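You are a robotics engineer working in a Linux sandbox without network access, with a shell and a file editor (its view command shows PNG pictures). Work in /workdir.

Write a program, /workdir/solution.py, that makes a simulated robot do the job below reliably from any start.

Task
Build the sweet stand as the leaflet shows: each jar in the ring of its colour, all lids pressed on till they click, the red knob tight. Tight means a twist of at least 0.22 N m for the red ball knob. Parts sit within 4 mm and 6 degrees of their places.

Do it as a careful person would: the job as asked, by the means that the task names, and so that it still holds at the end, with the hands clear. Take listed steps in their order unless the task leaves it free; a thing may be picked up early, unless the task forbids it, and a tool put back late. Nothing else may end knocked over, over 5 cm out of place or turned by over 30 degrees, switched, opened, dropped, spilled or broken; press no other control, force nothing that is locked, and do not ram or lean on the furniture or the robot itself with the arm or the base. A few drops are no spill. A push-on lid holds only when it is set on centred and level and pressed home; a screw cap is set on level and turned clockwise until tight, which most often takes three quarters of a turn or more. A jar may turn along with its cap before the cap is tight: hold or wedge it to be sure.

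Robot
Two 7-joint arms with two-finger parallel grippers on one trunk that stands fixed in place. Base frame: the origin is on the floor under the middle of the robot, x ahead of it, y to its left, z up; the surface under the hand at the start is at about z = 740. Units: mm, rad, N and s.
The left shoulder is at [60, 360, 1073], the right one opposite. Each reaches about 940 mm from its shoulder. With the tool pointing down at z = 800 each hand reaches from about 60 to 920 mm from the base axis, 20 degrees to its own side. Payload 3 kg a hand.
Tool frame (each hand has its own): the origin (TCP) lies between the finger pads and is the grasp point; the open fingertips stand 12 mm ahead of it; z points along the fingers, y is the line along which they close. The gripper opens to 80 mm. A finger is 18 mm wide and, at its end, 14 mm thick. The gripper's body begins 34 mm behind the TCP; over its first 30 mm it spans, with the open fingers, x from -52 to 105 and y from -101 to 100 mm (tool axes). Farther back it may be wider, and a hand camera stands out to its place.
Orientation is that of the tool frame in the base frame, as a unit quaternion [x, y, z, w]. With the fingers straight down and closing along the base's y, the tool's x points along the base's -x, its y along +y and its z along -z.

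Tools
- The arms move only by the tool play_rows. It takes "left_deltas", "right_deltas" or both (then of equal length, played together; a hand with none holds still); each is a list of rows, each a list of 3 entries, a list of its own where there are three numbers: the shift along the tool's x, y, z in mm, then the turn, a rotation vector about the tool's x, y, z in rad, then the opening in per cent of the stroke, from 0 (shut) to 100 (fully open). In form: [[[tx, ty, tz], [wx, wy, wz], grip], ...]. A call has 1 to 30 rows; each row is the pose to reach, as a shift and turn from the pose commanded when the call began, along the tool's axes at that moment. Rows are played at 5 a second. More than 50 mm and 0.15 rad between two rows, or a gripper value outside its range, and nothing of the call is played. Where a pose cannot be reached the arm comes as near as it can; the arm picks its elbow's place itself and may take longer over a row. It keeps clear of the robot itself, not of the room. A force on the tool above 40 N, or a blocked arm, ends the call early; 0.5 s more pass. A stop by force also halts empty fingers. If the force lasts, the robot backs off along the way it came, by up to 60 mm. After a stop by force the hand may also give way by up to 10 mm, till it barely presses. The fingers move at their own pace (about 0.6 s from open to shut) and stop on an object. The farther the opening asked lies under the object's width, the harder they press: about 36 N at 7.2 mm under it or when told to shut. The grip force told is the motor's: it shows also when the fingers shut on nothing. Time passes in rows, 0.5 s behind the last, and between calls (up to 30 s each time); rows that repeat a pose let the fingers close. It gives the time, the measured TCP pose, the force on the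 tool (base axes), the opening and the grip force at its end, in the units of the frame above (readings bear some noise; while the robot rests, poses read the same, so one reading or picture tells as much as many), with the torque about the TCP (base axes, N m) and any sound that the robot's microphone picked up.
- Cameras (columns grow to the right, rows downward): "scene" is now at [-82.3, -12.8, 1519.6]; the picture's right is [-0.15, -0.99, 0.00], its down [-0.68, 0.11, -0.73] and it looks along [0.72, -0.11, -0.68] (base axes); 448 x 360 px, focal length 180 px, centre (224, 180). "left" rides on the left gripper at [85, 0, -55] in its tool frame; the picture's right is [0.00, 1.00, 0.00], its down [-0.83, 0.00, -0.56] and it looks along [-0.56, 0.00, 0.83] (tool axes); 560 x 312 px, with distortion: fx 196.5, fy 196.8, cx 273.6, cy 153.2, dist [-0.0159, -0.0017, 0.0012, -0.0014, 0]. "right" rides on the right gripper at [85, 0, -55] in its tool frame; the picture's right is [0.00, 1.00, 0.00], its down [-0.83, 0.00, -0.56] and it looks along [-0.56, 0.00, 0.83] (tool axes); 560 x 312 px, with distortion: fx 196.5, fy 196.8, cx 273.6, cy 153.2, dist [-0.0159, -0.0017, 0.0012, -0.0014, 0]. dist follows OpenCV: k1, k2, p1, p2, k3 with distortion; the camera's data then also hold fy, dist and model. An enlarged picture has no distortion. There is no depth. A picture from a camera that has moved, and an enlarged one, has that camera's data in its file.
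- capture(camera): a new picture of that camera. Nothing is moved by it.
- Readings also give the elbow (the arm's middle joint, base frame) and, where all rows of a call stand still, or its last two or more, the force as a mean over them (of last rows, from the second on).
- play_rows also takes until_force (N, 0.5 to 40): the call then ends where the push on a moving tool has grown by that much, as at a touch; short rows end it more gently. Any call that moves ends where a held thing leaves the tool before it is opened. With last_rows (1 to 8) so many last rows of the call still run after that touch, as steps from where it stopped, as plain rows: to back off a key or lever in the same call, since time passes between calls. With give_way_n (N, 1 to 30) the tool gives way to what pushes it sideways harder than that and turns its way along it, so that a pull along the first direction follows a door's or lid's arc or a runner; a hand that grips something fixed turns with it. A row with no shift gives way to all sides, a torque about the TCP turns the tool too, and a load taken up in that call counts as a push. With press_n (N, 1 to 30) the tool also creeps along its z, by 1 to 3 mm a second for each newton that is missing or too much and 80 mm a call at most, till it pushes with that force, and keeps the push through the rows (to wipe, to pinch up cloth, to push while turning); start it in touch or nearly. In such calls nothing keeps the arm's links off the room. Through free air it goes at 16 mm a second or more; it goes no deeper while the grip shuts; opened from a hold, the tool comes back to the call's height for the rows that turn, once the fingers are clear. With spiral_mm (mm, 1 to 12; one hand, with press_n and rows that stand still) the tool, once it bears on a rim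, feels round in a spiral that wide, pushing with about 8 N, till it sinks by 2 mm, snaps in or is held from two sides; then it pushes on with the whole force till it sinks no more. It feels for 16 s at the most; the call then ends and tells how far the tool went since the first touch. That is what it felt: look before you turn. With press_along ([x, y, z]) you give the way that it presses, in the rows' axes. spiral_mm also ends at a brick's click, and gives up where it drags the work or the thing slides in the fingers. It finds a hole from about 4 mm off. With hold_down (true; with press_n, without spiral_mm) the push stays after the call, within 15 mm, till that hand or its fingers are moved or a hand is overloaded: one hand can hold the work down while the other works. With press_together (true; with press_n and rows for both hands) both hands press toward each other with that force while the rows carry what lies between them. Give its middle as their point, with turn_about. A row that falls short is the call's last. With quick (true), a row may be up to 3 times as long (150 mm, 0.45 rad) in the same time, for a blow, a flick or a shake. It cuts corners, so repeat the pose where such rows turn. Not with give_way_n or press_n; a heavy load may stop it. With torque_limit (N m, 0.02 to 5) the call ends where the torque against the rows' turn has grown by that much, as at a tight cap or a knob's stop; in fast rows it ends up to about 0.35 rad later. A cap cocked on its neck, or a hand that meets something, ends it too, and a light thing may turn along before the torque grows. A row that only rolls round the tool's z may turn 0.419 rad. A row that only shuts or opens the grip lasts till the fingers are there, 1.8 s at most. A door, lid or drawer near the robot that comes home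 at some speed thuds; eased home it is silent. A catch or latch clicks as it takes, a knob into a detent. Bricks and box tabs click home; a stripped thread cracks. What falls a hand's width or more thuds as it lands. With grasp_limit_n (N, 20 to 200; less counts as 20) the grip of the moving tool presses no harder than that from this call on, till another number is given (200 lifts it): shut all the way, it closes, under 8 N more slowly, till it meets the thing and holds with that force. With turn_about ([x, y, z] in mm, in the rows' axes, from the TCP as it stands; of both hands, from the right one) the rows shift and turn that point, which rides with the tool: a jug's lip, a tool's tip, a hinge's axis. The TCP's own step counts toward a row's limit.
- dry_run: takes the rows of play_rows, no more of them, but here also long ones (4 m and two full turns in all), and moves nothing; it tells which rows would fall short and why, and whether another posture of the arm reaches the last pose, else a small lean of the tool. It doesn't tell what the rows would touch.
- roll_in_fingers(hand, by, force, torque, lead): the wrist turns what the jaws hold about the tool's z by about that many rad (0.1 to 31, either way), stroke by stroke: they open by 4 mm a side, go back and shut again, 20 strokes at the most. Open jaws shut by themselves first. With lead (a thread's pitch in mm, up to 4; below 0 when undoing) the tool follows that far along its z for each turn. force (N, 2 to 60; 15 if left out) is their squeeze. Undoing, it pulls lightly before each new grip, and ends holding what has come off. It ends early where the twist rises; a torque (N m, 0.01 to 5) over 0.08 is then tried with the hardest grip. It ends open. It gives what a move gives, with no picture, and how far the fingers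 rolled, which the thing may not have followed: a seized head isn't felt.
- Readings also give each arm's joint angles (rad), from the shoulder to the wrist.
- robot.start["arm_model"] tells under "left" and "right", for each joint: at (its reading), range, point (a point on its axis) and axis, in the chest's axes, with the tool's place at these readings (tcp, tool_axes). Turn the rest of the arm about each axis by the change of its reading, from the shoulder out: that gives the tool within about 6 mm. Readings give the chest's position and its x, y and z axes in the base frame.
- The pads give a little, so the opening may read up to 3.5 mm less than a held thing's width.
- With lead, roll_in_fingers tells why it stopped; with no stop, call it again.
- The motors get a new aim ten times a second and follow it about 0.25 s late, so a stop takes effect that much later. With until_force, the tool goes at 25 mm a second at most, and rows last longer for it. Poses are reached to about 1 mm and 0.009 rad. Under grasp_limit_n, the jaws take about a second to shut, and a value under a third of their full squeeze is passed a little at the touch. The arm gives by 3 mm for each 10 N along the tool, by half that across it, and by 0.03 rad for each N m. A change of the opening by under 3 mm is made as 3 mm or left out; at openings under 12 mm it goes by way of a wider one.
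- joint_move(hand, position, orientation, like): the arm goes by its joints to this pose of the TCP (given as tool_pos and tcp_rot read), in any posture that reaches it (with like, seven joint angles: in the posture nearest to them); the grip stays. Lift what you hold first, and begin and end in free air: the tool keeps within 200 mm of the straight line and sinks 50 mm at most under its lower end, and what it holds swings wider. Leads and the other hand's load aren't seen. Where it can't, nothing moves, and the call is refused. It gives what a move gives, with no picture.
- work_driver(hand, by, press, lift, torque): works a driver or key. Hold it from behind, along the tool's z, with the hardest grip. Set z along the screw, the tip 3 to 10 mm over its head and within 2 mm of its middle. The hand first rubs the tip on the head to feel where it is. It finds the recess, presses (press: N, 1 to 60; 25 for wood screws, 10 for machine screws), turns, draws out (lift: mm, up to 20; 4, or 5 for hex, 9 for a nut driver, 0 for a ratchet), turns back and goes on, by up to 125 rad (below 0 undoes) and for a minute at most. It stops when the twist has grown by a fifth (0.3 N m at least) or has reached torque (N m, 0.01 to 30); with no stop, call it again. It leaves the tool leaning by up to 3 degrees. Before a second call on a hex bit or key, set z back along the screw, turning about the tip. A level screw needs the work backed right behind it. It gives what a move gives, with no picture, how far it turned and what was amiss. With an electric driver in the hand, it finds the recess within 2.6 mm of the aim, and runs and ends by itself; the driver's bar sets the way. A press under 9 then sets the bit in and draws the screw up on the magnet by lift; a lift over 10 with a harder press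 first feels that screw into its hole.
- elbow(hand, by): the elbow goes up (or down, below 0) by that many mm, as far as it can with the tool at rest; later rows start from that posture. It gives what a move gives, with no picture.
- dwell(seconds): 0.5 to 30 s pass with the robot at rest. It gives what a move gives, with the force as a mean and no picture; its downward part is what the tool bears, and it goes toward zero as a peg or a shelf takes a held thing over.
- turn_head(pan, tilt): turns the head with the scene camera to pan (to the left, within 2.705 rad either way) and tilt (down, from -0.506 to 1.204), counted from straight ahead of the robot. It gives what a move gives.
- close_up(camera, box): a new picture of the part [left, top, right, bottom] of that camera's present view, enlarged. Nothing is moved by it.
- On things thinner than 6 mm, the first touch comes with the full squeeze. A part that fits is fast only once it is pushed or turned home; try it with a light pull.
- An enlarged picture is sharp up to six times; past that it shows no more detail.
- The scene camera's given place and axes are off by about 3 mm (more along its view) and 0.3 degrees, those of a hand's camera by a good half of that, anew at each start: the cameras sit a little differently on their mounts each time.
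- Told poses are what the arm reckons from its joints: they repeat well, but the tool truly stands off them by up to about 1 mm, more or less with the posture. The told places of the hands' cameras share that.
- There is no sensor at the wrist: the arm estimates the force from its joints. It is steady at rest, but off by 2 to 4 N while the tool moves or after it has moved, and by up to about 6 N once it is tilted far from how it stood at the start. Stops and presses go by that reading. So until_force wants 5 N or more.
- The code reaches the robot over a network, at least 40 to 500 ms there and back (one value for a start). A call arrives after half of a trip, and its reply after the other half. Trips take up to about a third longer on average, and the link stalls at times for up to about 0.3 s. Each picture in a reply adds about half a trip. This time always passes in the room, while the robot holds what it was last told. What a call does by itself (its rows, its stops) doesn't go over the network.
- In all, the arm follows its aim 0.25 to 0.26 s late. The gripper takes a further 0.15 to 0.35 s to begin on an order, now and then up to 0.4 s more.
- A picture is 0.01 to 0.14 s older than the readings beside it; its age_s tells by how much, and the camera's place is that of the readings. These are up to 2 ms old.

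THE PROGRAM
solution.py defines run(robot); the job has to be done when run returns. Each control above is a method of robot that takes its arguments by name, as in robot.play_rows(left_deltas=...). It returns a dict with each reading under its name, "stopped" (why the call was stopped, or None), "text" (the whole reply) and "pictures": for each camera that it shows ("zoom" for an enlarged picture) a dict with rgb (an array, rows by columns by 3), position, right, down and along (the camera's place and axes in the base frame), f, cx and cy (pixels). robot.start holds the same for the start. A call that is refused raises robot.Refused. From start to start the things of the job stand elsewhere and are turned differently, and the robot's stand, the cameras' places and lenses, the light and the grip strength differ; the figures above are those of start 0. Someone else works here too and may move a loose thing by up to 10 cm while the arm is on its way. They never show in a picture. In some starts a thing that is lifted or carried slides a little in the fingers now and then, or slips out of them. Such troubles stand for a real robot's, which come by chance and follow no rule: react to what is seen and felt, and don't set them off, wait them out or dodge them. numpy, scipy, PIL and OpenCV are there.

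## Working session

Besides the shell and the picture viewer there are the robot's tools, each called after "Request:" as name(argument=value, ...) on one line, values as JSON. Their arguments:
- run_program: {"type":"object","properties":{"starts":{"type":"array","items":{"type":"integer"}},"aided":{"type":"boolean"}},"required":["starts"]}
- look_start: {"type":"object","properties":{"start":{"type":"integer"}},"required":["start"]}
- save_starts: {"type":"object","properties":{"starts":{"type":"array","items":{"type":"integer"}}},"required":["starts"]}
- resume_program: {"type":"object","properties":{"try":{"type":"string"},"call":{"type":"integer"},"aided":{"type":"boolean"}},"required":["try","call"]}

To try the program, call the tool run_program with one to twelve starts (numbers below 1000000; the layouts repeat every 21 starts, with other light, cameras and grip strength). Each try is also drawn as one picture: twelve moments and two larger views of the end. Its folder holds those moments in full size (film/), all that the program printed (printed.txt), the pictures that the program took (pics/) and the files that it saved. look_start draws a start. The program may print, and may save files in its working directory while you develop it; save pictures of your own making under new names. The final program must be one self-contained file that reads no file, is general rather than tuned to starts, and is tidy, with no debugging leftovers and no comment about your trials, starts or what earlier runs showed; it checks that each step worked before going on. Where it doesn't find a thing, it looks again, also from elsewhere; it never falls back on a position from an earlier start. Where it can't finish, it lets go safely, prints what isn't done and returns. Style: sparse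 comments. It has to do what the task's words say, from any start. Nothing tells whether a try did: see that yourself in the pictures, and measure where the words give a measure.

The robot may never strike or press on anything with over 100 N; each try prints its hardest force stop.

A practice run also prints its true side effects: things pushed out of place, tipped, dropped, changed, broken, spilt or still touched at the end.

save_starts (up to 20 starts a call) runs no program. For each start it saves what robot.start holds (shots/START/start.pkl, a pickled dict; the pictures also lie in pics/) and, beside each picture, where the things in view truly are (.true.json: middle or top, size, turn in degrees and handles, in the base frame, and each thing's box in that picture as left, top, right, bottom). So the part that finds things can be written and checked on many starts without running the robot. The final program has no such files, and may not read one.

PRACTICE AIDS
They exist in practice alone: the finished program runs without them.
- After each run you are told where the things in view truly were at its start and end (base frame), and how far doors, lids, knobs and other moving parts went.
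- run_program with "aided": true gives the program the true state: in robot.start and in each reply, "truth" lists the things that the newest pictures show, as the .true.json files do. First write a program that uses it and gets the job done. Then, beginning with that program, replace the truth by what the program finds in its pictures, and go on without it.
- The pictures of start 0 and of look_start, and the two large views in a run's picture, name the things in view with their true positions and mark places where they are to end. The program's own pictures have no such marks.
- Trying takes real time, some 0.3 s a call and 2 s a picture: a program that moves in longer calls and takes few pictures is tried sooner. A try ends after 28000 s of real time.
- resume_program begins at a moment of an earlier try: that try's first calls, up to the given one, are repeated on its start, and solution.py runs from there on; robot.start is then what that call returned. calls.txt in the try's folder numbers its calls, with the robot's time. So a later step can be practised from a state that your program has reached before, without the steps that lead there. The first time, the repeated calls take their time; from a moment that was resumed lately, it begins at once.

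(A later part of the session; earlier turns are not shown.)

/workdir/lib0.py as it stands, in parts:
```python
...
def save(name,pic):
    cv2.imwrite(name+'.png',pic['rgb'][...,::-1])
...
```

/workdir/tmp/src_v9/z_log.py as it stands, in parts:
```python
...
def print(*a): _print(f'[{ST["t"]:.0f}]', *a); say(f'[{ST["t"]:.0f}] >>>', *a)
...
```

Request:
run_program(starts=[121,122,123,124,125,126,127,128,129,130,131,132], aided=false)

```text
start 121: the program ran to its end; ended at 1130 s after 637 calls; force stops 0; side effects: none; picture: runs/040_start121/film.png
truly, at the start (base frame, mm): sweet stand base middle [732.0, -215.0, 874.0], turned -90.0 degrees; red sweet jar middle [724.0, 138.0, 781.0], turned 105.0 degrees; yellow sweet jar middle [611.0, 67.0, 781.0], turned 24.0 degrees; green sweet jar middle [824.0, -4.0, 781.0], turned 102.0 degrees; blue sweet jar middle [617.0, 218.0, 781.0], turned 10.0 degrees; orange sweet jar middle [609.0, -9.0, 781.0], turned 86.0 degrees; pink sweet jar middle [738.0, 54.0, 781.0], turned 157.0 degrees; purple sweet jar middle [614.0, 142.0, 781.0], turned -114.0 degrees; white sweet jar middle [727.0, 214.0, 781.0], turned 173.0 degrees; long spacer sleeve middle [837.0, 210.0, 806.0], turned -2.0 degrees; short spacer sleeve middle [801.0, 109.0, 774.0], turned 73.0 degrees; upper tier middle [777.0, -557.0, 764.0], turned -90.0 degrees; jar lid middle [545.0, -239.0, 754.0], turned 13.0 degrees; jar lid middle [675.0, -386.0, 758.0], turned 0.0 degrees; jar lid middle [755.0, -386.0, 758.0], turned 0.0 degrees; jar lid middle [823.0, -375.0, 758.0], turned 89.0 degrees
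truly, at the end (base frame, mm): sweet stand base middle [732.0, -215.0, 874.0], turned -90.0 degrees; red sweet jar middle [657.0, -215.0, 813.0], turned 50.0 degrees; yellow sweet jar middle [710.0, -288.0, 813.0], turned -1.0 degrees; green sweet jar middle [795.0, -259.0, 813.0], turned 177.0 degrees; blue sweet jar middle [794.0, -170.0, 813.0], turned -130.0 degrees; orange sweet jar middle [709.0, -143.0, 813.0], turned -14.0 degrees; pink sweet jar middle [707.0, -259.0, 943.0], turned -173.0 degrees; purple sweet jar middle [784.0, -213.0, 943.0], turned -134.0 degrees; white sweet jar middle [706.0, -171.0, 943.0], turned 140.0 degrees; long spacer sleeve middle [732.0, -215.0, 838.0], turned -62.0 degrees; short spacer sleeve middle [733.0, -215.0, 971.0], turned 22.0 degrees; upper tier middle [732.0, -215.0, 921.0], turned -90.0 degrees; jar lid middle [707.0, -259.0, 986.0], turned 27.0 degrees; jar lid middle [710.0, -288.0, 856.0], turned -30.0 degrees; jar lid middle [795.0, -259.0, 856.0], turned 113.0 degrees; jar lid middle [706.0, -171.0, 986.0], turned -21.0 degrees
setback: the white jar is not where it was
The stand is built.

start 122: the program ran to its end; ended at 1135 s after 623 calls; force stops 0; side effects: none; picture: runs/040_start122/film.png
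truly, at the start (base frame, mm): sweet stand base middle [784.0, -207.0, 874.0], turned -89.0 degrees; red sweet jar middle [717.0, 146.0, 781.0], turned 110.0 degrees; yellow sweet jar middle [611.0, 65.0, 781.0], turned 29.0 degrees; green sweet jar middle [724.0, -6.0, 781.0], turned 15.0 degrees; blue sweet jar middle [705.0, 231.0, 781.0], turned -64.0 degrees; orange sweet jar middle [614.0, -11.0, 781.0], turned 91.0 degrees; pink sweet jar middle [721.0, 70.0, 781.0], turned -172.0 degrees; purple sweet jar middle [629.0, 184.0, 781.0], turned 94.0 degrees; white sweet jar middle [836.0, 141.0, 781.0], turned -58.0 degrees; long spacer sleeve middle [824.0, 227.0, 806.0], turned 3.0 degrees; short spacer sleeve middle [827.0, 42.0, 774.0], turned -117.0 degrees; upper tier middle [770.0, -559.0, 764.0], turned -93.0 degrees; jar lid middle [610.0, -195.0, 754.0], turned -5.0 degrees; jar lid middle [676.0, -384.0, 758.0], turned -3.0 degrees; jar lid middle [755.0, -387.0, 758.0], turned -3.0 degrees; jar lid middle [835.0, -412.0, 758.0], turned -33.0 degrees
truly, at the end (base frame, mm): sweet stand base middle [784.0, -207.0, 874.0], turned -89.0 degrees; red sweet jar middle [709.0, -208.0, 813.0], turned 71.0 degrees; yellow sweet jar middle [763.0, -280.0, 813.0], turned -1.0 degrees; green sweet jar middle [846.0, -250.0, 813.0], turned 30.0 degrees; blue sweet jar middle [845.0, -160.0, 813.0], turned 166.0 degrees; orange sweet jar middle [760.0, -135.0, 813.0], turned -13.0 degrees; pink sweet jar middle [759.0, -252.0, 943.0], turned -147.0 degrees; purple sweet jar middle [836.0, -205.0, 943.0], turned 24.0 degrees; white sweet jar middle [758.0, -162.0, 943.0], turned -168.0 degrees; long spacer sleeve middle [784.0, -207.0, 838.0], turned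 -68.0 degrees; short spacer sleeve middle [784.0, -207.0, 971.0], turned -118.0 degrees; upper tier middle [784.0, -207.0, 921.0], turned -89.0 degrees; jar lid middle [836.0, -205.0, 986.0], turned 0.0 degrees; jar lid middle [709.0, -208.0, 856.0], turned 3.0 degrees; jar lid middle [763.0, -280.0, 856.0], turned -12.0 degrees; jar lid middle [846.0, -250.0, 856.0], turned 7.0 degrees
The stand is built.

start 123: the program ran to its end; ended at 1271 s after 639 calls; force stops 0; side effects: none; picture: runs/040_start123/film.png
truly, at the start (base frame, mm): sweet stand base middle [758.0, -164.0, 874.0], turned -89.0 degrees; red sweet jar middle [715.0, 188.0, 781.0], turned 108.0 degrees; yellow sweet jar middle [605.0, 112.0, 781.0], turned 26.0 degrees; green sweet jar middle [715.0, 36.0, 781.0], turned 13.0 degrees; blue sweet jar middle [605.0, 264.0, 781.0], turned 12.0 degrees; orange sweet jar middle [550.0, -224.0, 777.0], turned -79.0 degrees; pink sweet jar middle [715.0, 112.0, 781.0], turned -175.0 degrees; purple sweet jar middle [605.0, 188.0, 781.0], turned -112.0 degrees; white sweet jar middle [715.0, 264.0, 781.0], turned 176.0 degrees; long spacer sleeve middle [825.0, 264.0, 806.0], turned 0.0 degrees; short spacer sleeve middle [810.0, 184.0, 774.0], turned 68.0 degrees; upper tier middle [760.0, -508.0, 764.0], turned -90.0 degrees; jar lid middle [577.0, -337.0, 758.0], turned 0.0 degrees; jar lid middle [657.0, -337.0, 758.0], turned 0.0 degrees; jar lid middle [737.0, -337.0, 758.0], turned 0.0 degrees; jar lid middle [817.0, -336.0, 758.0], turned 0.0 degrees
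truly, at the end (base frame, mm): sweet stand base middle [758.0, -164.0, 874.0], turned -89.0 degrees; red sweet jar middle [684.0, -166.0, 813.0], turned 53.0 degrees; yellow sweet jar middle [738.0, -237.0, 813.0], turned 1.0 degrees; green sweet jar middle [822.0, -206.0, 813.0], turned 28.0 degrees; blue sweet jar middle [820.0, -118.0, 813.0], turned -172.0 degrees; orange sweet jar middle [734.0, -92.0, 813.0], turned -158.0 degrees; pink sweet jar middle [735.0, -209.0, 943.0], turned -145.0 degrees; purple sweet jar middle [811.0, -163.0, 943.0], turned 142.0 degrees; white sweet jar middle [733.0, -120.0, 943.0], turned 76.0 degrees; long spacer sleeve middle [759.0, -164.0, 838.0], turned -49.0 degrees; short spacer sleeve middle [759.0, -164.0, 971.0], turned 26.0 degrees; upper tier middle [759.0, -164.0, 921.0], turned -89.0 degrees; jar lid middle [735.0, -209.0, 986.0], turned 55.0 degrees; jar lid middle [684.0, -166.0, 856.0], turned -4.0 degrees; jar lid middle [738.0, -237.0, 856.0], turned -9.0 degrees; jar lid middle [822.0, -206.0, 856.0], turned -30.0 degrees
The stand is built.

start 124: the program ran to its end; ended at 1261 s after 623 calls; force stops 0; side effects: none; picture: runs/040_start124/film.png
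truly, at the start (base frame, mm): sweet stand base middle [773.0, -209.0, 874.0], turned -92.0 degrees; red sweet jar middle [776.0, 137.0, 781.0], turned 102.0 degrees; yellow sweet jar middle [659.0, 72.0, 781.0], turned 20.0 degrees; green sweet jar middle [761.0, -14.0, 781.0], turned 7.0 degrees; blue sweet jar middle [674.0, 224.0, 781.0], turned 7.0 degrees; orange sweet jar middle [652.0, -3.0, 781.0], turned 83.0 degrees; pink sweet jar middle [769.0, 62.0, 781.0], turned 180.0 degrees; purple sweet jar middle [667.0, 148.0, 781.0], turned -118.0 degrees; white sweet jar middle [783.0, 213.0, 781.0], turned 170.0 degrees; long spacer sleeve middle [893.0, 202.0, 806.0], turned -6.0 degrees; short spacer sleeve middle [833.0, 20.0, 774.0], turned -92.0 degrees; upper tier middle [809.0, -575.0, 764.0], turned -91.0 degrees; jar lid middle [602.0, -305.0, 754.0], turned 91.0 degrees; jar lid middle [709.0, -402.0, 758.0], turned -1.0 degrees; jar lid middle [789.0, -403.0, 758.0], turned -1.0 degrees; jar lid middle [869.0, -405.0, 758.0], turned -1.0 degrees
truly, at the end (base frame, mm): sweet stand base middle [773.0, -209.0, 874.0], turned -92.0 degrees; red sweet jar middle [698.0, -207.0, 813.0], turned 66.0 degrees; yellow sweet jar middle [748.0, -281.0, 813.0], turned 1.0 degrees; green sweet jar middle [834.0, -255.0, 813.0], turned -18.0 degrees; blue sweet jar middle [837.0, -166.0, 813.0], turned -113.0 degrees; orange sweet jar middle [752.0, -136.0, 813.0], turned -23.0 degrees; pink sweet jar middle [747.0, -253.0, 943.0], turned -150.0 degrees; purple sweet jar middle [826.0, -210.0, 943.0], turned 132.0 degrees; white sweet jar middle [749.0, -164.0, 943.0], turned 65.0 degrees; long spacer sleeve middle [774.0, -209.0, 838.0], turned -46.0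 degrees; short spacer sleeve middle [774.0, -209.0, 971.0], turned -142.0 degrees; upper tier middle [773.0, -208.0, 921.0], turned -92.0 degrees; jar lid middle [747.0, -253.0, 986.0], turned 146.0 degrees; jar lid middle [837.0, -166.0, 856.0], turned -151.0 degrees; jar lid middle [748.0, -281.0, 856.0], turned -31.0 degrees; jar lid middle [834.0, -255.0, 856.0], turned 99.0 degrees
The stand is built.

start 125: the program ran to its end; ended at 1419 s after 636 calls; force stops 0; side effects: none; picture: runs/040_start125/film.png
truly, at the start (base frame, mm): sweet stand base middle [786.0, -209.0, 874.0], turned -92.0 degrees; red sweet jar middle [783.0, 147.0, 781.0], turned 10.0 degrees; yellow sweet jar middle [656.0, 69.0, 781.0], turned 26.0 degrees; green sweet jar middle [766.0, -7.0, 781.0], turned 13.0 degrees; blue sweet jar middle [637.0, 174.0, 781.0], turned 76.0 degrees; orange sweet jar middle [656.0, -7.0, 781.0], turned 88.0 degrees; pink sweet jar middle [766.0, 69.0, 781.0], turned -175.0 degrees; purple sweet jar middle [870.0, 156.0, 781.0], turned -146.0 degrees; white sweet jar middle [767.0, 221.0, 781.0], turned 175.0 degrees; long spacer sleeve middle [876.0, 221.0, 806.0], turned 0.0 degrees; short spacer sleeve middle [696.0, 156.0, 774.0], turned 155.0 degrees; upper tier middle [822.0, -569.0, 764.0], turned -88.0 degrees; jar lid middle [634.0, -404.0, 758.0], turned 2.0 degrees; jar lid middle [621.0, -287.0, 754.0], turned 164.0 degrees; jar lid middle [798.0, -430.0, 758.0], turned 54.0 degrees; jar lid middle [880.0, -415.0, 758.0], turned 32.0 degrees
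truly, at the end (base frame, mm): sweet stand base middle [786.0, -209.0, 874.0], turned -92.0 degrees; red sweet jar middle [711.0, -207.0, 813.0], turned -45.0 degrees; yellow sweet jar middle [761.0, -281.0, 813.0], turned 1.0 degrees; green sweet jar middle [846.0, -256.0, 813.0], turned -19.0 degrees; blue sweet jar middle [850.0, -166.0, 813.0], turned 1.0 degrees; orange sweet jar middle [766.0, -135.0, 813.0], turned -41.0 degrees; pink sweet jar middle [759.0, -252.0, 943.0], turned -145.0 degrees; purple sweet jar middle [839.0, -210.0, 943.0], turned 134.0 degrees; white sweet jar middle [762.0, -165.0, 943.0], turned 76.0 degrees; long spacer sleeve middle [786.0, -209.0, 838.0], turned -49.0 degrees; short spacer sleeve middle [785.0, -209.0, 971.0], turned 120.0 degrees; upper tier middle [786.0, -209.0, 921.0], turned -92.0 degrees; jar lid middle [762.0, -165.0, 986.0], turned -48.0 degrees; jar lid middle [759.0, -252.0, 986.0], turned -157.0 degrees; jar lid middle [761.0, -281.0, 856.0], turned 109.0 degrees; jar lid middle [846.0, -256.0, 856.0], turned 123.0 degrees
The stand is built.

start 126: the program ran to its end; ended at 1360 s after 652 calls; force stops 0; side effects: none; picture: runs/040_start126/film.png
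truly, at the start (base frame, mm): sweet stand base middle [752.0, -142.0, 874.0], turned -90.0 degrees; red sweet jar middle [712.0, 181.0, 781.0], turned 108.0 degrees; yellow sweet jar middle [603.0, 104.0, 781.0], turned 27.0 degrees; green sweet jar middle [713.0, 29.0, 781.0], turned 13.0 degrees; blue sweet jar middle [601.0, 256.0, 781.0], turned 13.0 degrees; orange sweet jar middle [603.0, 28.0, 781.0], turned 89.0 degrees; pink sweet jar middle [713.0, 105.0, 781.0], turned -174.0 degrees; purple sweet jar middle [602.0, 180.0, 781.0], turned -112.0 degrees; white sweet jar middle [711.0, 257.0, 781.0], turned 176.0 degrees; long spacer sleeve middle [821.0, 258.0, 806.0], turned 0.0 degrees; short spacer sleeve middle [801.0, 138.0, 774.0], turned -143.0 degrees; upper tier middle [759.0, -513.0, 764.0], turned -90.0 degrees; jar lid middle [596.0, -193.0, 754.0], turned 94.0 degrees; jar lid middle [597.0, -339.0, 758.0], turned -96.0 degrees; jar lid middle [737.0, -342.0, 758.0], turned 0.0 degrees; jar lid middle [825.0, -385.0, 758.0], turned -86.0 degrees
truly, at the end (base frame, mm): sweet stand base middle [752.0, -142.0, 874.0], turned -90.0 degrees; red sweet jar middle [677.0, -141.0, 813.0], turned 53.0 degrees; yellow sweet jar middle [730.0, -214.0, 813.0], turned 1.0 degrees; green sweet jar middle [814.0, -185.0, 813.0], turned 3.0 degrees; blue sweet jar middle [814.0, -96.0, 813.0], turned -171.0 degrees; orange sweet jar middle [730.0, -69.0, 813.0], turned -117.0 degrees; pink sweet jar middle [727.0, -186.0, 943.0], turned -149.0 degrees; purple sweet jar middle [805.0, -142.0, 943.0], turned 119.0 degrees; white sweet jar middle [727.0, -97.0, 943.0], turned 71.0 degrees; long spacer sleeve middle [751.0, -142.0, 838.0], turned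 -60.0 degrees; short spacer sleeve middle [753.0, -142.0, 971.0], turned -170.0 degrees; upper tier middle [752.0, -142.0, 921.0], turned -91.0 degrees; jar lid middle [730.0, -69.0, 856.0], turned 69.0 degrees; jar lid middle [805.0, -142.0, 986.0], turned -72.0 degrees; jar lid middle [730.0, -214.0, 856.0], turned -5.0 degrees; jar lid middle [814.0, -185.0, 856.0], turned -76.0 degrees
setback: the orange jar is not where it was
The stand is built.

start 127: the program ran to its end; ended at 1320 s after 599 calls; force stops 0; side effects: none; picture: runs/040_start127/film.png
truly, at the start (base frame, mm): sweet stand base middle [778.0, -209.0, 874.0], turned -93.0 degrees; red sweet jar middle [718.0, 141.0, 781.0], turned 105.0 degrees; yellow sweet jar middle [604.0, 70.0, 781.0], turned 24.0 degrees; green sweet jar middle [765.0, -11.0, 781.0], turned 89.0 degrees; blue sweet jar middle [611.0, 222.0, 781.0], turned 10.0 degrees; orange sweet jar middle [601.0, -6.0, 781.0], turned 86.0 degrees; pink sweet jar middle [714.0, 65.0, 781.0], turned -177.0 degrees; purple sweet jar middle [608.0, 146.0, 781.0], turned -115.0 degrees; white sweet jar middle [721.0, 217.0, 781.0], turned 173.0 degrees; long spacer sleeve middle [831.0, 212.0, 806.0], turned -3.0 degrees; short spacer sleeve middle [811.0, 116.0, 774.0], turned -52.0 degrees; upper tier middle [777.0, -557.0, 764.0], turned -90.0 degrees; jar lid middle [595.0, -386.0, 758.0], turned 0.0 degrees; jar lid middle [675.0, -386.0, 758.0], turned 0.0 degrees; jar lid middle [755.0, -386.0, 758.0], turned 0.0 degrees; jar lid middle [842.0, -397.0, 758.0], turned 54.0 degrees
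truly, at the end (base frame, mm): sweet stand base middle [778.0, -209.0, 874.0], turned -93.0 degrees; red sweet jar middle [704.0, -205.0, 813.0], turned 50.0 degrees; yellow sweet jar middle [752.0, -280.0, 813.0], turned -2.0 degrees; green sweet jar middle [837.0, -256.0, 813.0], turned 84.0 degrees; blue sweet jar middle [843.0, -167.0, 813.0], turned -175.0 degrees; orange sweet jar middle [760.0, -135.0, 813.0], turned -18.0 degrees; pink sweet jar middle [750.0, -252.0, 943.0], turned -158.0 degrees; purple sweet jar middle [830.0, -210.0, 943.0], turned 105.0 degrees; white sweet jar middle [756.0, -162.0, 943.0], turned 78.0 degrees; long spacer sleeve middle [778.0, -209.0, 838.0], turned -78.0 degrees; short spacer sleeve middle [779.0, -209.0, 971.0], turned -91.0 degrees; upper tier middle [778.0, -208.0, 921.0], turned -93.0 degrees; jar lid middle [750.0, -252.0, 986.0], turned 30.0 degrees; jar lid middle [843.0, -167.0, 856.0], turned -150.0 degrees; jar lid middle [752.0, -280.0, 856.0], turned -10.0 degrees; jar lid middle [837.0, -256.0, 856.0], turned 75.0 degrees
The stand is built.

start 128: the program ran to its end; ended at 1299 s after 704 calls; force stops 0; side effects: none; picture: runs/040_start128/film.png
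truly, at the start (base frame, mm): sweet stand base middle [723.0, -204.0, 874.0], turned -91.0 degrees; red sweet jar middle [820.0, 140.0, 781.0], turned 105.0 degrees; yellow sweet jar middle [611.0, 70.0, 781.0], turned 24.0 degrees; green sweet jar middle [719.0, -9.0, 781.0], turned 11.0 degrees; blue sweet jar middle [616.0, 222.0, 781.0], turned 11.0 degrees; orange sweet jar middle [609.0, -6.0, 781.0], turned 87.0 degrees; pink sweet jar middle [693.0, 119.0, 781.0], turned -174.0 degrees; purple sweet jar middle [614.0, 146.0, 781.0], turned -114.0 degrees; white sweet jar middle [726.0, 219.0, 781.0], turned 174.0 degrees; long spacer sleeve middle [836.0, 216.0, 806.0], turned -2.0 degrees; short spacer sleeve middle [789.0, 66.0, 774.0], turned -152.0 degrees; upper tier middle [774.0, -569.0, 764.0], turned -94.0 degrees; jar lid middle [561.0, -131.0, 754.0], turned 91.0 degrees; jar lid middle [643.0, -387.0, 758.0], turned -113.0 degrees; jar lid middle [764.0, -397.0, 758.0], turned -4.0 degrees; jar lid middle [844.0, -402.0, 758.0], turned -4.0 degrees
truly, at the end (base frame, mm): sweet stand base middle [723.0, -204.0, 874.0], turned -91.0 degrees; red sweet jar middle [648.0, -202.0, 813.0], turned -29.0 degrees; yellow sweet jar middle [699.0, -275.0, 813.0], turned -1.0 degrees; green sweet jar middle [785.0, -249.0, 813.0], turned 119.0 degrees; blue sweet jar middle [786.0, -160.0, 813.0], turned -139.0 degrees; orange sweet jar middle [702.0, -130.0, 813.0], turned -18.0 degrees; pink sweet jar middle [698.0, -247.0, 943.0], turned -149.0 degrees; purple sweet jar middle [775.0, -203.0, 943.0], turned -9.0 degrees; white sweet jar middle [698.0, -158.0, 943.0], turned 74.0 degrees; long spacer sleeve middle [723.0, -203.0, 838.0], turned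 8.0 degrees; short spacer sleeve middle [723.0, -203.0, 971.0], turned -166.0 degrees; upper tier middle [723.0, -203.0, 921.0], turned -91.0 degrees; jar lid middle [698.0, -158.0, 986.0], turned 46.0 degrees; jar lid middle [702.0, -130.0, 856.0], turned -67.0 degrees; jar lid middle [699.0, -275.0, 856.0], turned 56.0 degrees; jar lid middle [785.0, -249.0, 856.0], turned 1.0 degrees
setback: the green jar is not where it was
setback: the red jar slipped out
The stand is built.

start 129: the program ran to its end; ended at 1155 s after 647 calls; force stops 0; side effects: none; picture: runs/040_start129/film.png
truly, at the start (base frame, mm): sweet stand base middle [750.0, -199.0, 874.0], turned -95.0 degrees; red sweet jar middle [726.0, 152.0, 781.0], turned 104.0 degrees; yellow sweet jar middle [611.0, 83.0, 781.0], turned 23.0 degrees; green sweet jar middle [717.0, 0.0, 781.0], turned 9.0 degrees; blue sweet jar middle [620.0, 235.0, 781.0], turned 9.0 degrees; orange sweet jar middle [607.0, 7.0, 781.0], turned 85.0 degrees; pink sweet jar middle [721.0, 76.0, 781.0], turned -178.0 degrees; purple sweet jar middle [616.0, 159.0, 781.0], turned -116.0 degrees; white sweet jar middle [730.0, 228.0, 781.0], turned 172.0 degrees; long spacer sleeve middle [840.0, 221.0, 806.0], turned -3.0 degrees; short spacer sleeve middle [797.0, 178.0, 774.0], turned -121.0 degrees; upper tier middle [779.0, -559.0, 764.0], turned -89.0 degrees; jar lid middle [555.0, -249.0, 754.0], turned 142.0 degrees; jar lid middle [673.0, -390.0, 758.0], turned 1.0 degrees; jar lid middle [750.0, -413.0, 758.0], turned -83.0 degrees; jar lid middle [833.0, -387.0, 758.0], turned 1.0 degrees
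truly, at the end (base frame, mm): sweet stand base middle [751.0, -199.0, 874.0], turned -95.0 degrees; red sweet jar middle [676.0, -192.0, 813.0], turned 47.0 degrees; yellow sweet jar middle [722.0, -268.0, 813.0], turned -2.0 degrees; green sweet jar middle [809.0, -249.0, 813.0], turned -26.0 degrees; blue sweet jar middle [816.0, -160.0, 813.0], turned 179.0 degrees; orange sweet jar middle [735.0, -124.0, 813.0], turned -29.0 degrees; pink sweet jar middle [721.0, -242.0, 943.0], turned -158.0 degrees; purple sweet jar middle [802.0, -205.0, 943.0], turned -86.0 degrees; white sweet jar middle [729.0, -153.0, 943.0], turned 67.0 degrees; long spacer sleeve middle [751.0, -199.0, 838.0], turned 11.0 degrees; short spacer sleeve middle [751.0, -199.0, 971.0], turned -160.0 degrees; upper tier middle [750.0, -200.0, 921.0], turned -95.0 degrees; jar lid middle [721.0, -242.0, 986.0], turned 152.0 degrees; jar lid middle [816.0, -160.0, 856.0], turned -99.0 degrees; jar lid middle [722.0, -268.0, 856.0], turned -28.0 degrees; jar lid middle [809.0, -249.0, 856.0], turned 21.0 degrees
setback: the red jar is not where it was
The stand is built.

start 130: the program ran to its end; ended at 1246 s after 683 calls; force stops 0; side effects: none; picture: runs/040_start130/film.png
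truly, at the start (base frame, mm): sweet stand base middle [767.0, -153.0, 874.0], turned -90.0 degrees; red sweet jar middle [730.0, 197.0, 781.0], turned 109.0 degrees; yellow sweet jar middle [623.0, 118.0, 781.0], turned 28.0 degrees; green sweet jar middle [827.0, 188.0, 781.0], turned 58.0 degrees; blue sweet jar middle [618.0, 270.0, 781.0], turned 14.0 degrees; orange sweet jar middle [625.0, 42.0, 781.0], turned 90.0 degrees; pink sweet jar middle [746.0, 63.0, 781.0], turned -73.0 degrees; purple sweet jar middle [620.0, 194.0, 781.0], turned -111.0 degrees; white sweet jar middle [728.0, 273.0, 781.0], turned 177.0 degrees; long spacer sleeve middle [838.0, 277.0, 806.0], turned 2.0 degrees; short spacer sleeve middle [843.0, 125.0, 774.0], turned 2.0 degrees; upper tier middle [771.0, -507.0, 764.0], turned -88.0 degrees; jar lid middle [583.0, -343.0, 758.0], turned 2.0 degrees; jar lid middle [663.0, -340.0, 758.0], turned 2.0 degrees; jar lid middle [743.0, -337.0, 758.0], turned 2.0 degrees; jar lid middle [823.0, -334.0, 758.0], turned 2.0 degrees
truly, at the end (base frame, mm): sweet stand base middle [767.0, -153.0, 874.0], turned -90.0 degrees; red sweet jar middle [693.0, -153.0, 813.0], turned 59.0 degrees; yellow sweet jar middle [745.0, -224.0, 813.0], turned 8.0 degrees; green sweet jar middle [829.0, -197.0, 813.0], turned 92.0 degrees; blue sweet jar middle [829.0, -108.0, 813.0], turned -111.0 degrees; orange sweet jar middle [745.0, -80.0, 813.0], turned -15.0 degrees; pink sweet jar middle [741.0, -197.0, 943.0], turned 2.0 degrees; purple sweet jar middle [820.0, -151.0, 943.0], turned 135.0 degrees; white sweet jar middle [742.0, -108.0, 943.0], turned 87.0 degrees; long spacer sleeve middle [767.0, -152.0, 838.0], turned -52.0 degrees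; short spacer sleeve middle [767.0, -152.0, 971.0], turned -30.0 degrees; upper tier middle [767.0, -152.0, 921.0], turned -90.0 degrees; jar lid middle [741.0, -197.0, 986.0], turned 52.0 degrees; jar lid middle [829.0, -108.0, 856.0], turned -43.0 degrees; jar lid middle [745.0, -224.0, 856.0], turned -8.0 degrees; jar lid middle [829.0, -197.0, 856.0], turned 122.0 degrees
setback: the upper tier is not where it was
The stand is built.

start 131: the program ran to its end; ended at 1373 s after 683 calls; force stops 0; side effects: none; picture: runs/040_start131/film.png
truly, at the start (base frame, mm): sweet stand base middle [732.0, -143.0, 874.0], turned -92.0 degrees; red sweet jar middle [689.0, 259.0, 781.0], turned 29.0 degrees; yellow sweet jar middle [605.0, 112.0, 781.0], turned 26.0 degrees; green sweet jar middle [715.0, 36.0, 781.0], turned 13.0 degrees; blue sweet jar middle [605.0, 264.0, 781.0], turned 12.0 degrees; orange sweet jar middle [605.0, 36.0, 781.0], turned 89.0 degrees; pink sweet jar middle [686.0, 161.0, 781.0], turned 12.0 degrees; purple sweet jar middle [605.0, 188.0, 781.0], turned -112.0 degrees; white sweet jar middle [792.0, 201.0, 781.0], turned 5.0 degrees; long spacer sleeve middle [825.0, 264.0, 806.0], turned 0.0 degrees; short spacer sleeve middle [787.0, 130.0, 774.0], turned 97.0 degrees; upper tier middle [760.0, -510.0, 764.0], turned -89.0 degrees; jar lid middle [574.0, -195.0, 754.0], turned -94.0 degrees; jar lid middle [600.0, -347.0, 758.0], turned 99.0 degrees; jar lid middle [734.0, -340.0, 758.0], turned 1.0 degrees; jar lid middle [814.0, -338.0, 758.0], turned 1.0 degrees
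truly, at the end (base frame, mm): sweet stand base middle [732.0, -143.0, 874.0], turned -92.0 degrees; red sweet jar middle [657.0, -141.0, 813.0], turned -5.0 degrees; yellow sweet jar middle [707.0, -214.0, 813.0], turned -9.0 degrees; green sweet jar middle [793.0, -189.0, 813.0], turned -22.0 degrees; blue sweet jar middle [796.0, -100.0, 813.0], turned -128.0 degrees; orange sweet jar middle [712.0, -69.0, 813.0], turned -21.0 degrees; pink sweet jar middle [706.0, -186.0, 943.0], turned 27.0 degrees; purple sweet jar middle [786.0, -145.0, 943.0], turned -113.0 degrees; white sweet jar middle [709.0, -97.0, 943.0], turned -110.0 degrees; long spacer sleeve middle [732.0, -143.0, 838.0], turned -59.0 degrees; short spacer sleeve middle [732.0, -143.0, 971.0], turned 80.0 degrees; upper tier middle [732.0, -143.0, 921.0], turned -92.0 degrees; jar lid middle [786.0, -145.0, 986.0], turned 46.0 degrees; jar lid middle [709.0, -97.0, 986.0], turned 16.0 degrees; jar lid middle [707.0, -214.0, 856.0], turned -24.0 degrees; jar lid middle [793.0, -189.0, 856.0], turned 16.0 degrees
setback: the long sleeve slipped out
The stand is built.

start 132: the program ran to its end; ended at 964 s after 574 calls; force stops 0; side effects: none; picture: runs/040_start132/film.png
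truly, at the start (base frame, mm): sweet stand base middle [751.0, -199.0, 874.0], turned -88.0 degrees; red sweet jar middle [718.0, 157.0, 781.0], turned 108.0 degrees; yellow sweet jar middle [609.0, 79.0, 781.0], turned 27.0 degrees; green sweet jar middle [720.0, 5.0, 781.0], turned 14.0 degrees; blue sweet jar middle [607.0, 231.0, 781.0], turned 13.0 degrees; orange sweet jar middle [610.0, 3.0, 781.0], turned 89.0 degrees; pink sweet jar middle [719.0, 81.0, 781.0], turned -174.0 degrees; purple sweet jar middle [608.0, 155.0, 781.0], turned -111.0 degrees; white sweet jar middle [717.0, 233.0, 781.0], turned 176.0 degrees; long spacer sleeve middle [827.0, 234.0, 806.0], turned 1.0 degrees; short spacer sleeve middle [844.0, 150.0, 774.0], turned -40.0 degrees; upper tier middle [789.0, -559.0, 764.0], turned -84.0 degrees; jar lid middle [584.0, -247.0, 754.0], turned 35.0 degrees; jar lid middle [670.0, -400.0, 758.0], turned 6.0 degrees; jar lid middle [750.0, -391.0, 758.0], turned 6.0 degrees; jar lid middle [829.0, -383.0, 758.0], turned 6.0 degrees
truly, at the end (base frame, mm): sweet stand base middle [751.0, -199.0, 874.0], turned -88.0 degrees; red sweet jar middle [718.0, 157.0, 781.0], turned 108.0 degrees; yellow sweet jar middle [609.0, 79.0, 781.0], turned 27.0 degrees; green sweet jar middle [720.0, 5.0, 781.0], turned 14.0 degrees; blue sweet jar middle [607.0, 231.0, 781.0], turned 13.0 degrees; orange sweet jar middle [610.0, 3.0, 781.0], turned 89.0 degrees; pink sweet jar middle [719.0, 81.0, 781.0], turned -174.0 degrees; purple sweet jar middle [608.0, 155.0, 781.0], turned -111.0 degrees; white sweet jar middle [717.0, 233.0, 781.0], turned 176.0 degrees; long spacer sleeve middle [827.0, 234.0, 806.0], turned 1.0 degrees; short spacer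 sleeve middle [844.0, 150.0, 774.0], turned -40.0 degrees; upper tier middle [789.0, -559.0, 764.0], turned -84.0 degrees; jar lid middle [584.0, -247.0, 754.0], turned 35.0 degrees; jar lid middle [670.0, -400.0, 758.0], turned 6.0 degrees; jar lid middle [750.0, -391.0, 758.0], turned 6.0 degrees; jar lid middle [829.0, -383.0, 758.0], turned 6.0 degrees
setback: the trays and the base are not found
setback: the trays and the base are not found
setback: the trays and the base are not found
setback: the trays and the base are not found
setback: the trays and the base are not found
setback: the trays and the base are not found
Not done: the green jar is not in its ring; the yellow jar is not in its ring; the red jar is not in its ring; the knob is not within reach; the blue jar is not in its ring; the orange jar is not in its ring; the green jar is not closed; the yellow jar is not closed; the red jar is not closed; the blue jar is not closed; the orange jar is not closed; the long sleeve is not on the rod; the upper tier is not on the rod; the short sleeve is not on the rod; the knob is not on the rod; the knob is not tight; the purple jar is not in its ring; the white jar is not in its ring; the pink jar is not in its ring; the purple jar is not closed; the white jar is not closed; the pink jar is not closed
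```

```bash
cd /workdir; ls runs/040_start132/pics | head -40; head -60 runs/040_start132/calls.txt | cut -c1-200; grep -n "def survey" -A48 src/f_job.py
```

```text
000_left.json
000_left.png
000_right.json
000_right.png
000_scene.json
000_scene.png
002_zoom.json
002_zoom.png
004_zoom.json
004_zoom.png
013_zoom.json
013_zoom.png
016_zoom.json
016_zoom.png
018_zoom.json
018_zoom.png
021_zoom.json
021_zoom.png
033_zoom.json
033_zoom.png
037_zoom.json
037_zoom.png
039_zoom.json
039_zoom.png
042_zoom.json
042_zoom.png
044_zoom.json
044_zoom.png
055_zoom.json
055_zoom.png
057_zoom.json
057_zoom.png
059_zoom.json
059_zoom.png
062_zoom.json
062_zoom.png
071_zoom.json
071_zoom.png
076_zoom.json
076_zoom.png
1 1.1 s play_rows
2 1.5 s close_up
3 3.2 s play_rows
4 3.6 s close_up
5 6.2 s joint_move
6 8.3 s joint_move
7 10.3 s joint_move
8 12.3 s joint_move
9 14.3 s joint_move
10 16.3 s joint_move
11 16.6 s close_up
12 19.7 s joint_move
13 20.1 s close_up
14 22.8 s joint_move
15 23.2 s close_up
16 25.6 s joint_move
17 25.9 s close_up
18 29.0 s joint_move
19 31.1 s joint_move
20 33.3 s joint_move
21 35.4 s joint_move
22 37.4 s joint_move
23 39.5 s joint_move
24 41.5 s joint_move
25 43.5 s joint_move
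26 44.0 s close_up
27 46.4 s joint_move
28 48.6 s joint_move
29 49.0 s close_up
30 51.2 s joint_move
31 51.6 s close_up
32 53.9 s joint_move
33 54.3 s close_up
34 56.6 s joint_move
35 57.0 s close_up
36 59.4 s joint_move
37 61.5 s joint_move
38 63.3 s joint_move
39 65.4 s joint_move
40 67.5 s joint_move
41 69.6 s joint_move
42 72.2 s joint_move
43 72.6 s close_up
44 74.8 s joint_move
45 75.2 s close_up
46 77.0 s joint_move
47 77.3 s close_up
48 79.8 s joint_move
49 80.2 s close_up
50 82.5 s joint_move
51 84.8 s joint_move
52 86.9 s joint_move
53 89.0 s joint_move
54 91.1 s joint_move
55 93.1 s joint_move
56 93.5 s close_up
57 95.6 s joint_move
58 97.5 s joint_move
59 99.3 s joint_move
60 99.8 s close_up
131:    def survey(self):
132-        """Finds the trays, the base and the parts beside it from above; new and moved ones anywhere on the table."""
133-        for part in self.known():
134-            part.astray |= part.lies()
135-        parts = [self.base] + [part for part in self.parts
136-                               if part.kind not in (BASE, ROD) and not part.on_stand and not part.astray]
137-        for spread in (15 * self.base.on_stand, 40, 40):
138-            self.overviews = self.overview(spread)
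139-            top = TopView(self.overviews)
140-            self.trays = self.trays or top.trays()
141-            if not self.trays:
142-                continue
143-            parts = [part for part in parts
144-                     if part.pos is None or part.fit(top.views, 3, self.cylinders(part)).share < 0.5]
145-            for part in self.known(*parts):
146-                if not part.astray and (part is self.base or not part.on_stand):
147-                    top.keep_off(part.pos, part.radius)
148-            for part, fit in top.find(parts, self.trays).items():
149-                parts.remove(part)
150-                if part is not self.base:
151-                    part.pos, part.R = fit.pos, fit.R
152-                    part.astray = fit.share < 0.38 or part is self.knob and part.misses > 0
153-                elif not part.on_stand or norm(fit.pos - part.pos) > 4:
154-                    self.move_stand(fit.pos, fit.R)
155-                if part.kind in (LONG, SHORT):
156-                    self.obstacles.setdefault('peg of the ' + part.name, (*part.pos[:2], 6, TABLE, TABLE + 35))
157-            if all(part.pos is not None for part in parts):
158-                break
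159-        if not self.base.on_stand:
160-            raise Trouble('the trays and the base are not found')
161-        for part in parts:
162-            part.astray = part is not self.base
163-
164-    def levels(self, part, xy):
165-        """Heights at which a fallen part may lie about here."""
166-        under = [other for other in self.known(part) if other.radius > 20 and not other.lies()
167-                 and norm(xy - other.pos[:2]) < other.radius + 15]
168-        tops = [other.pos[2] + max(top for r, _, top in other.kind.shape if r > 20) - 4 for other in under]
169-        covered = any(norm(xy - other.pos[:2]) < other.radius - 15 for other in under)
170-        return np.unique(np.round(tops + ([] if covered else [floor_at(xy, self.trays)])))
171-
172-    def has_room(self, part, middle):
173-        solid = [cylinder for cylinder in self.cylinders(part) if cylinder[2] > 9]
174-        twins = [other for other in self.known(part) if other.kind is part.kind]
175-        return gap_to(solid, middle[None], 0) > -3 and all(norm(middle - twin.middle()) > 14 for twin in twins)
176-
177-    def hints(self, part, views, levels):
178-        """Places in these views that look like the part and are not taken, as cell and level, the likeliest first."""
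179-        found = []
```

View /workdir/runs/040_start132/film.png

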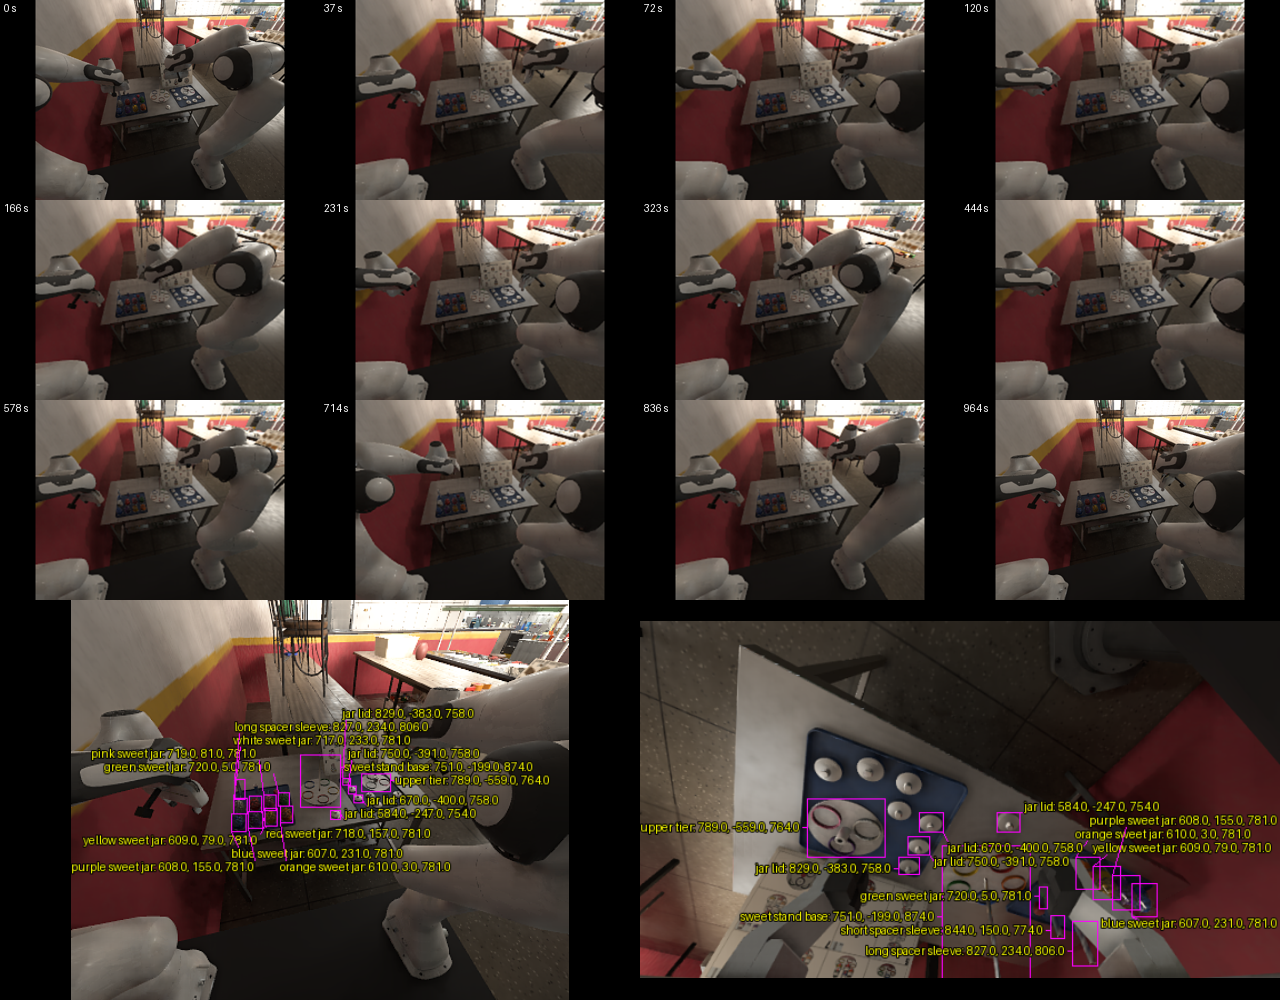

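```bash
cd /workdir; ls tmp | head -150 | tr '\n' ' '; echo; cat runs/040_start132/pics/013_zoom.json; python3 - <<'E'
import glob, numpy as np
from PIL import Image
fs=sorted(glob.glob('runs/040_start132/pics/*_zoom.png'))[:11]
ims=[Image.open(f).convert('RGB') for f in fs]
print([i.size for i in ims])
W,H=480,268
m=Image.new('RGB',(W*3,H*4))
for k,i in enumerate(ims): m.paste(i.resize((W,H)),((k%3)*W,(k//3)*H))
m.save('tmp/m1.png')
E
```

```text
b38.py bias.py c006.npy c113.py c113b.py c113c.py c113d.py cal.py cal2.py cal3.py cal4.py cases.py chk.py col.py d1.py d2.py d3.py dev.py dev_old.py ed.py ends.png exp4.py exp5.py exp6.py far.py flt.py geo.py k1.py k113.pkl k2.py k3.py k4.py k5.py k6.py k7.py k8.py kn.py kn.txt ko.txt l1.py l2.py l3.py l4.py m.png m1.png m113.png m2.png mc.py mc2.py mck.py mck_old.py mk.py mock.py mont.py o.png o1.txt o1_old.txt o2.png o2.txt o2_old.txt off.py off_old.py ov.py pl.py pl2.py pl_o.py pt.py q1.py q2.py q3.py r38.py reach.py rect.py ref.pkl ref0.pkl ref1.pkl rep.py rep2.py rep3.py routes20.pkl routes8.pkl rt.py sheet.py sheet_left.png sheet_right.png sheet_scene.png show.py sk.py slides.py solution_v8.py solution_v9.py src_old src_v1 src_v2 src_v3 src_v4 src_v5 src_v6 src_v7 src_v8 src_v9 srch.png srch.py st.py t1.py t2.py t3.py t4.py t5.py t6.py t7.py t8.py thr.py v1.py v2.py why.py z_roll.py 
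{"position": [660.3, 330.1, 1179.9], "right": [0.0015, -1.0, 0.004], "down": [-0.9839, -0.0008, 0.1789], "along": [-0.1789, -0.0042, -0.9839], "f": 277.0, "cx": 277.7, "cy": 224.5, "age_s": 0.037}[(560, 312), (560, 312), (560, 312), (560, 312), (560, 312), (560, 312), (560, 312), (560, 312), (560, 312), (560, 312), (560, 312)]
```

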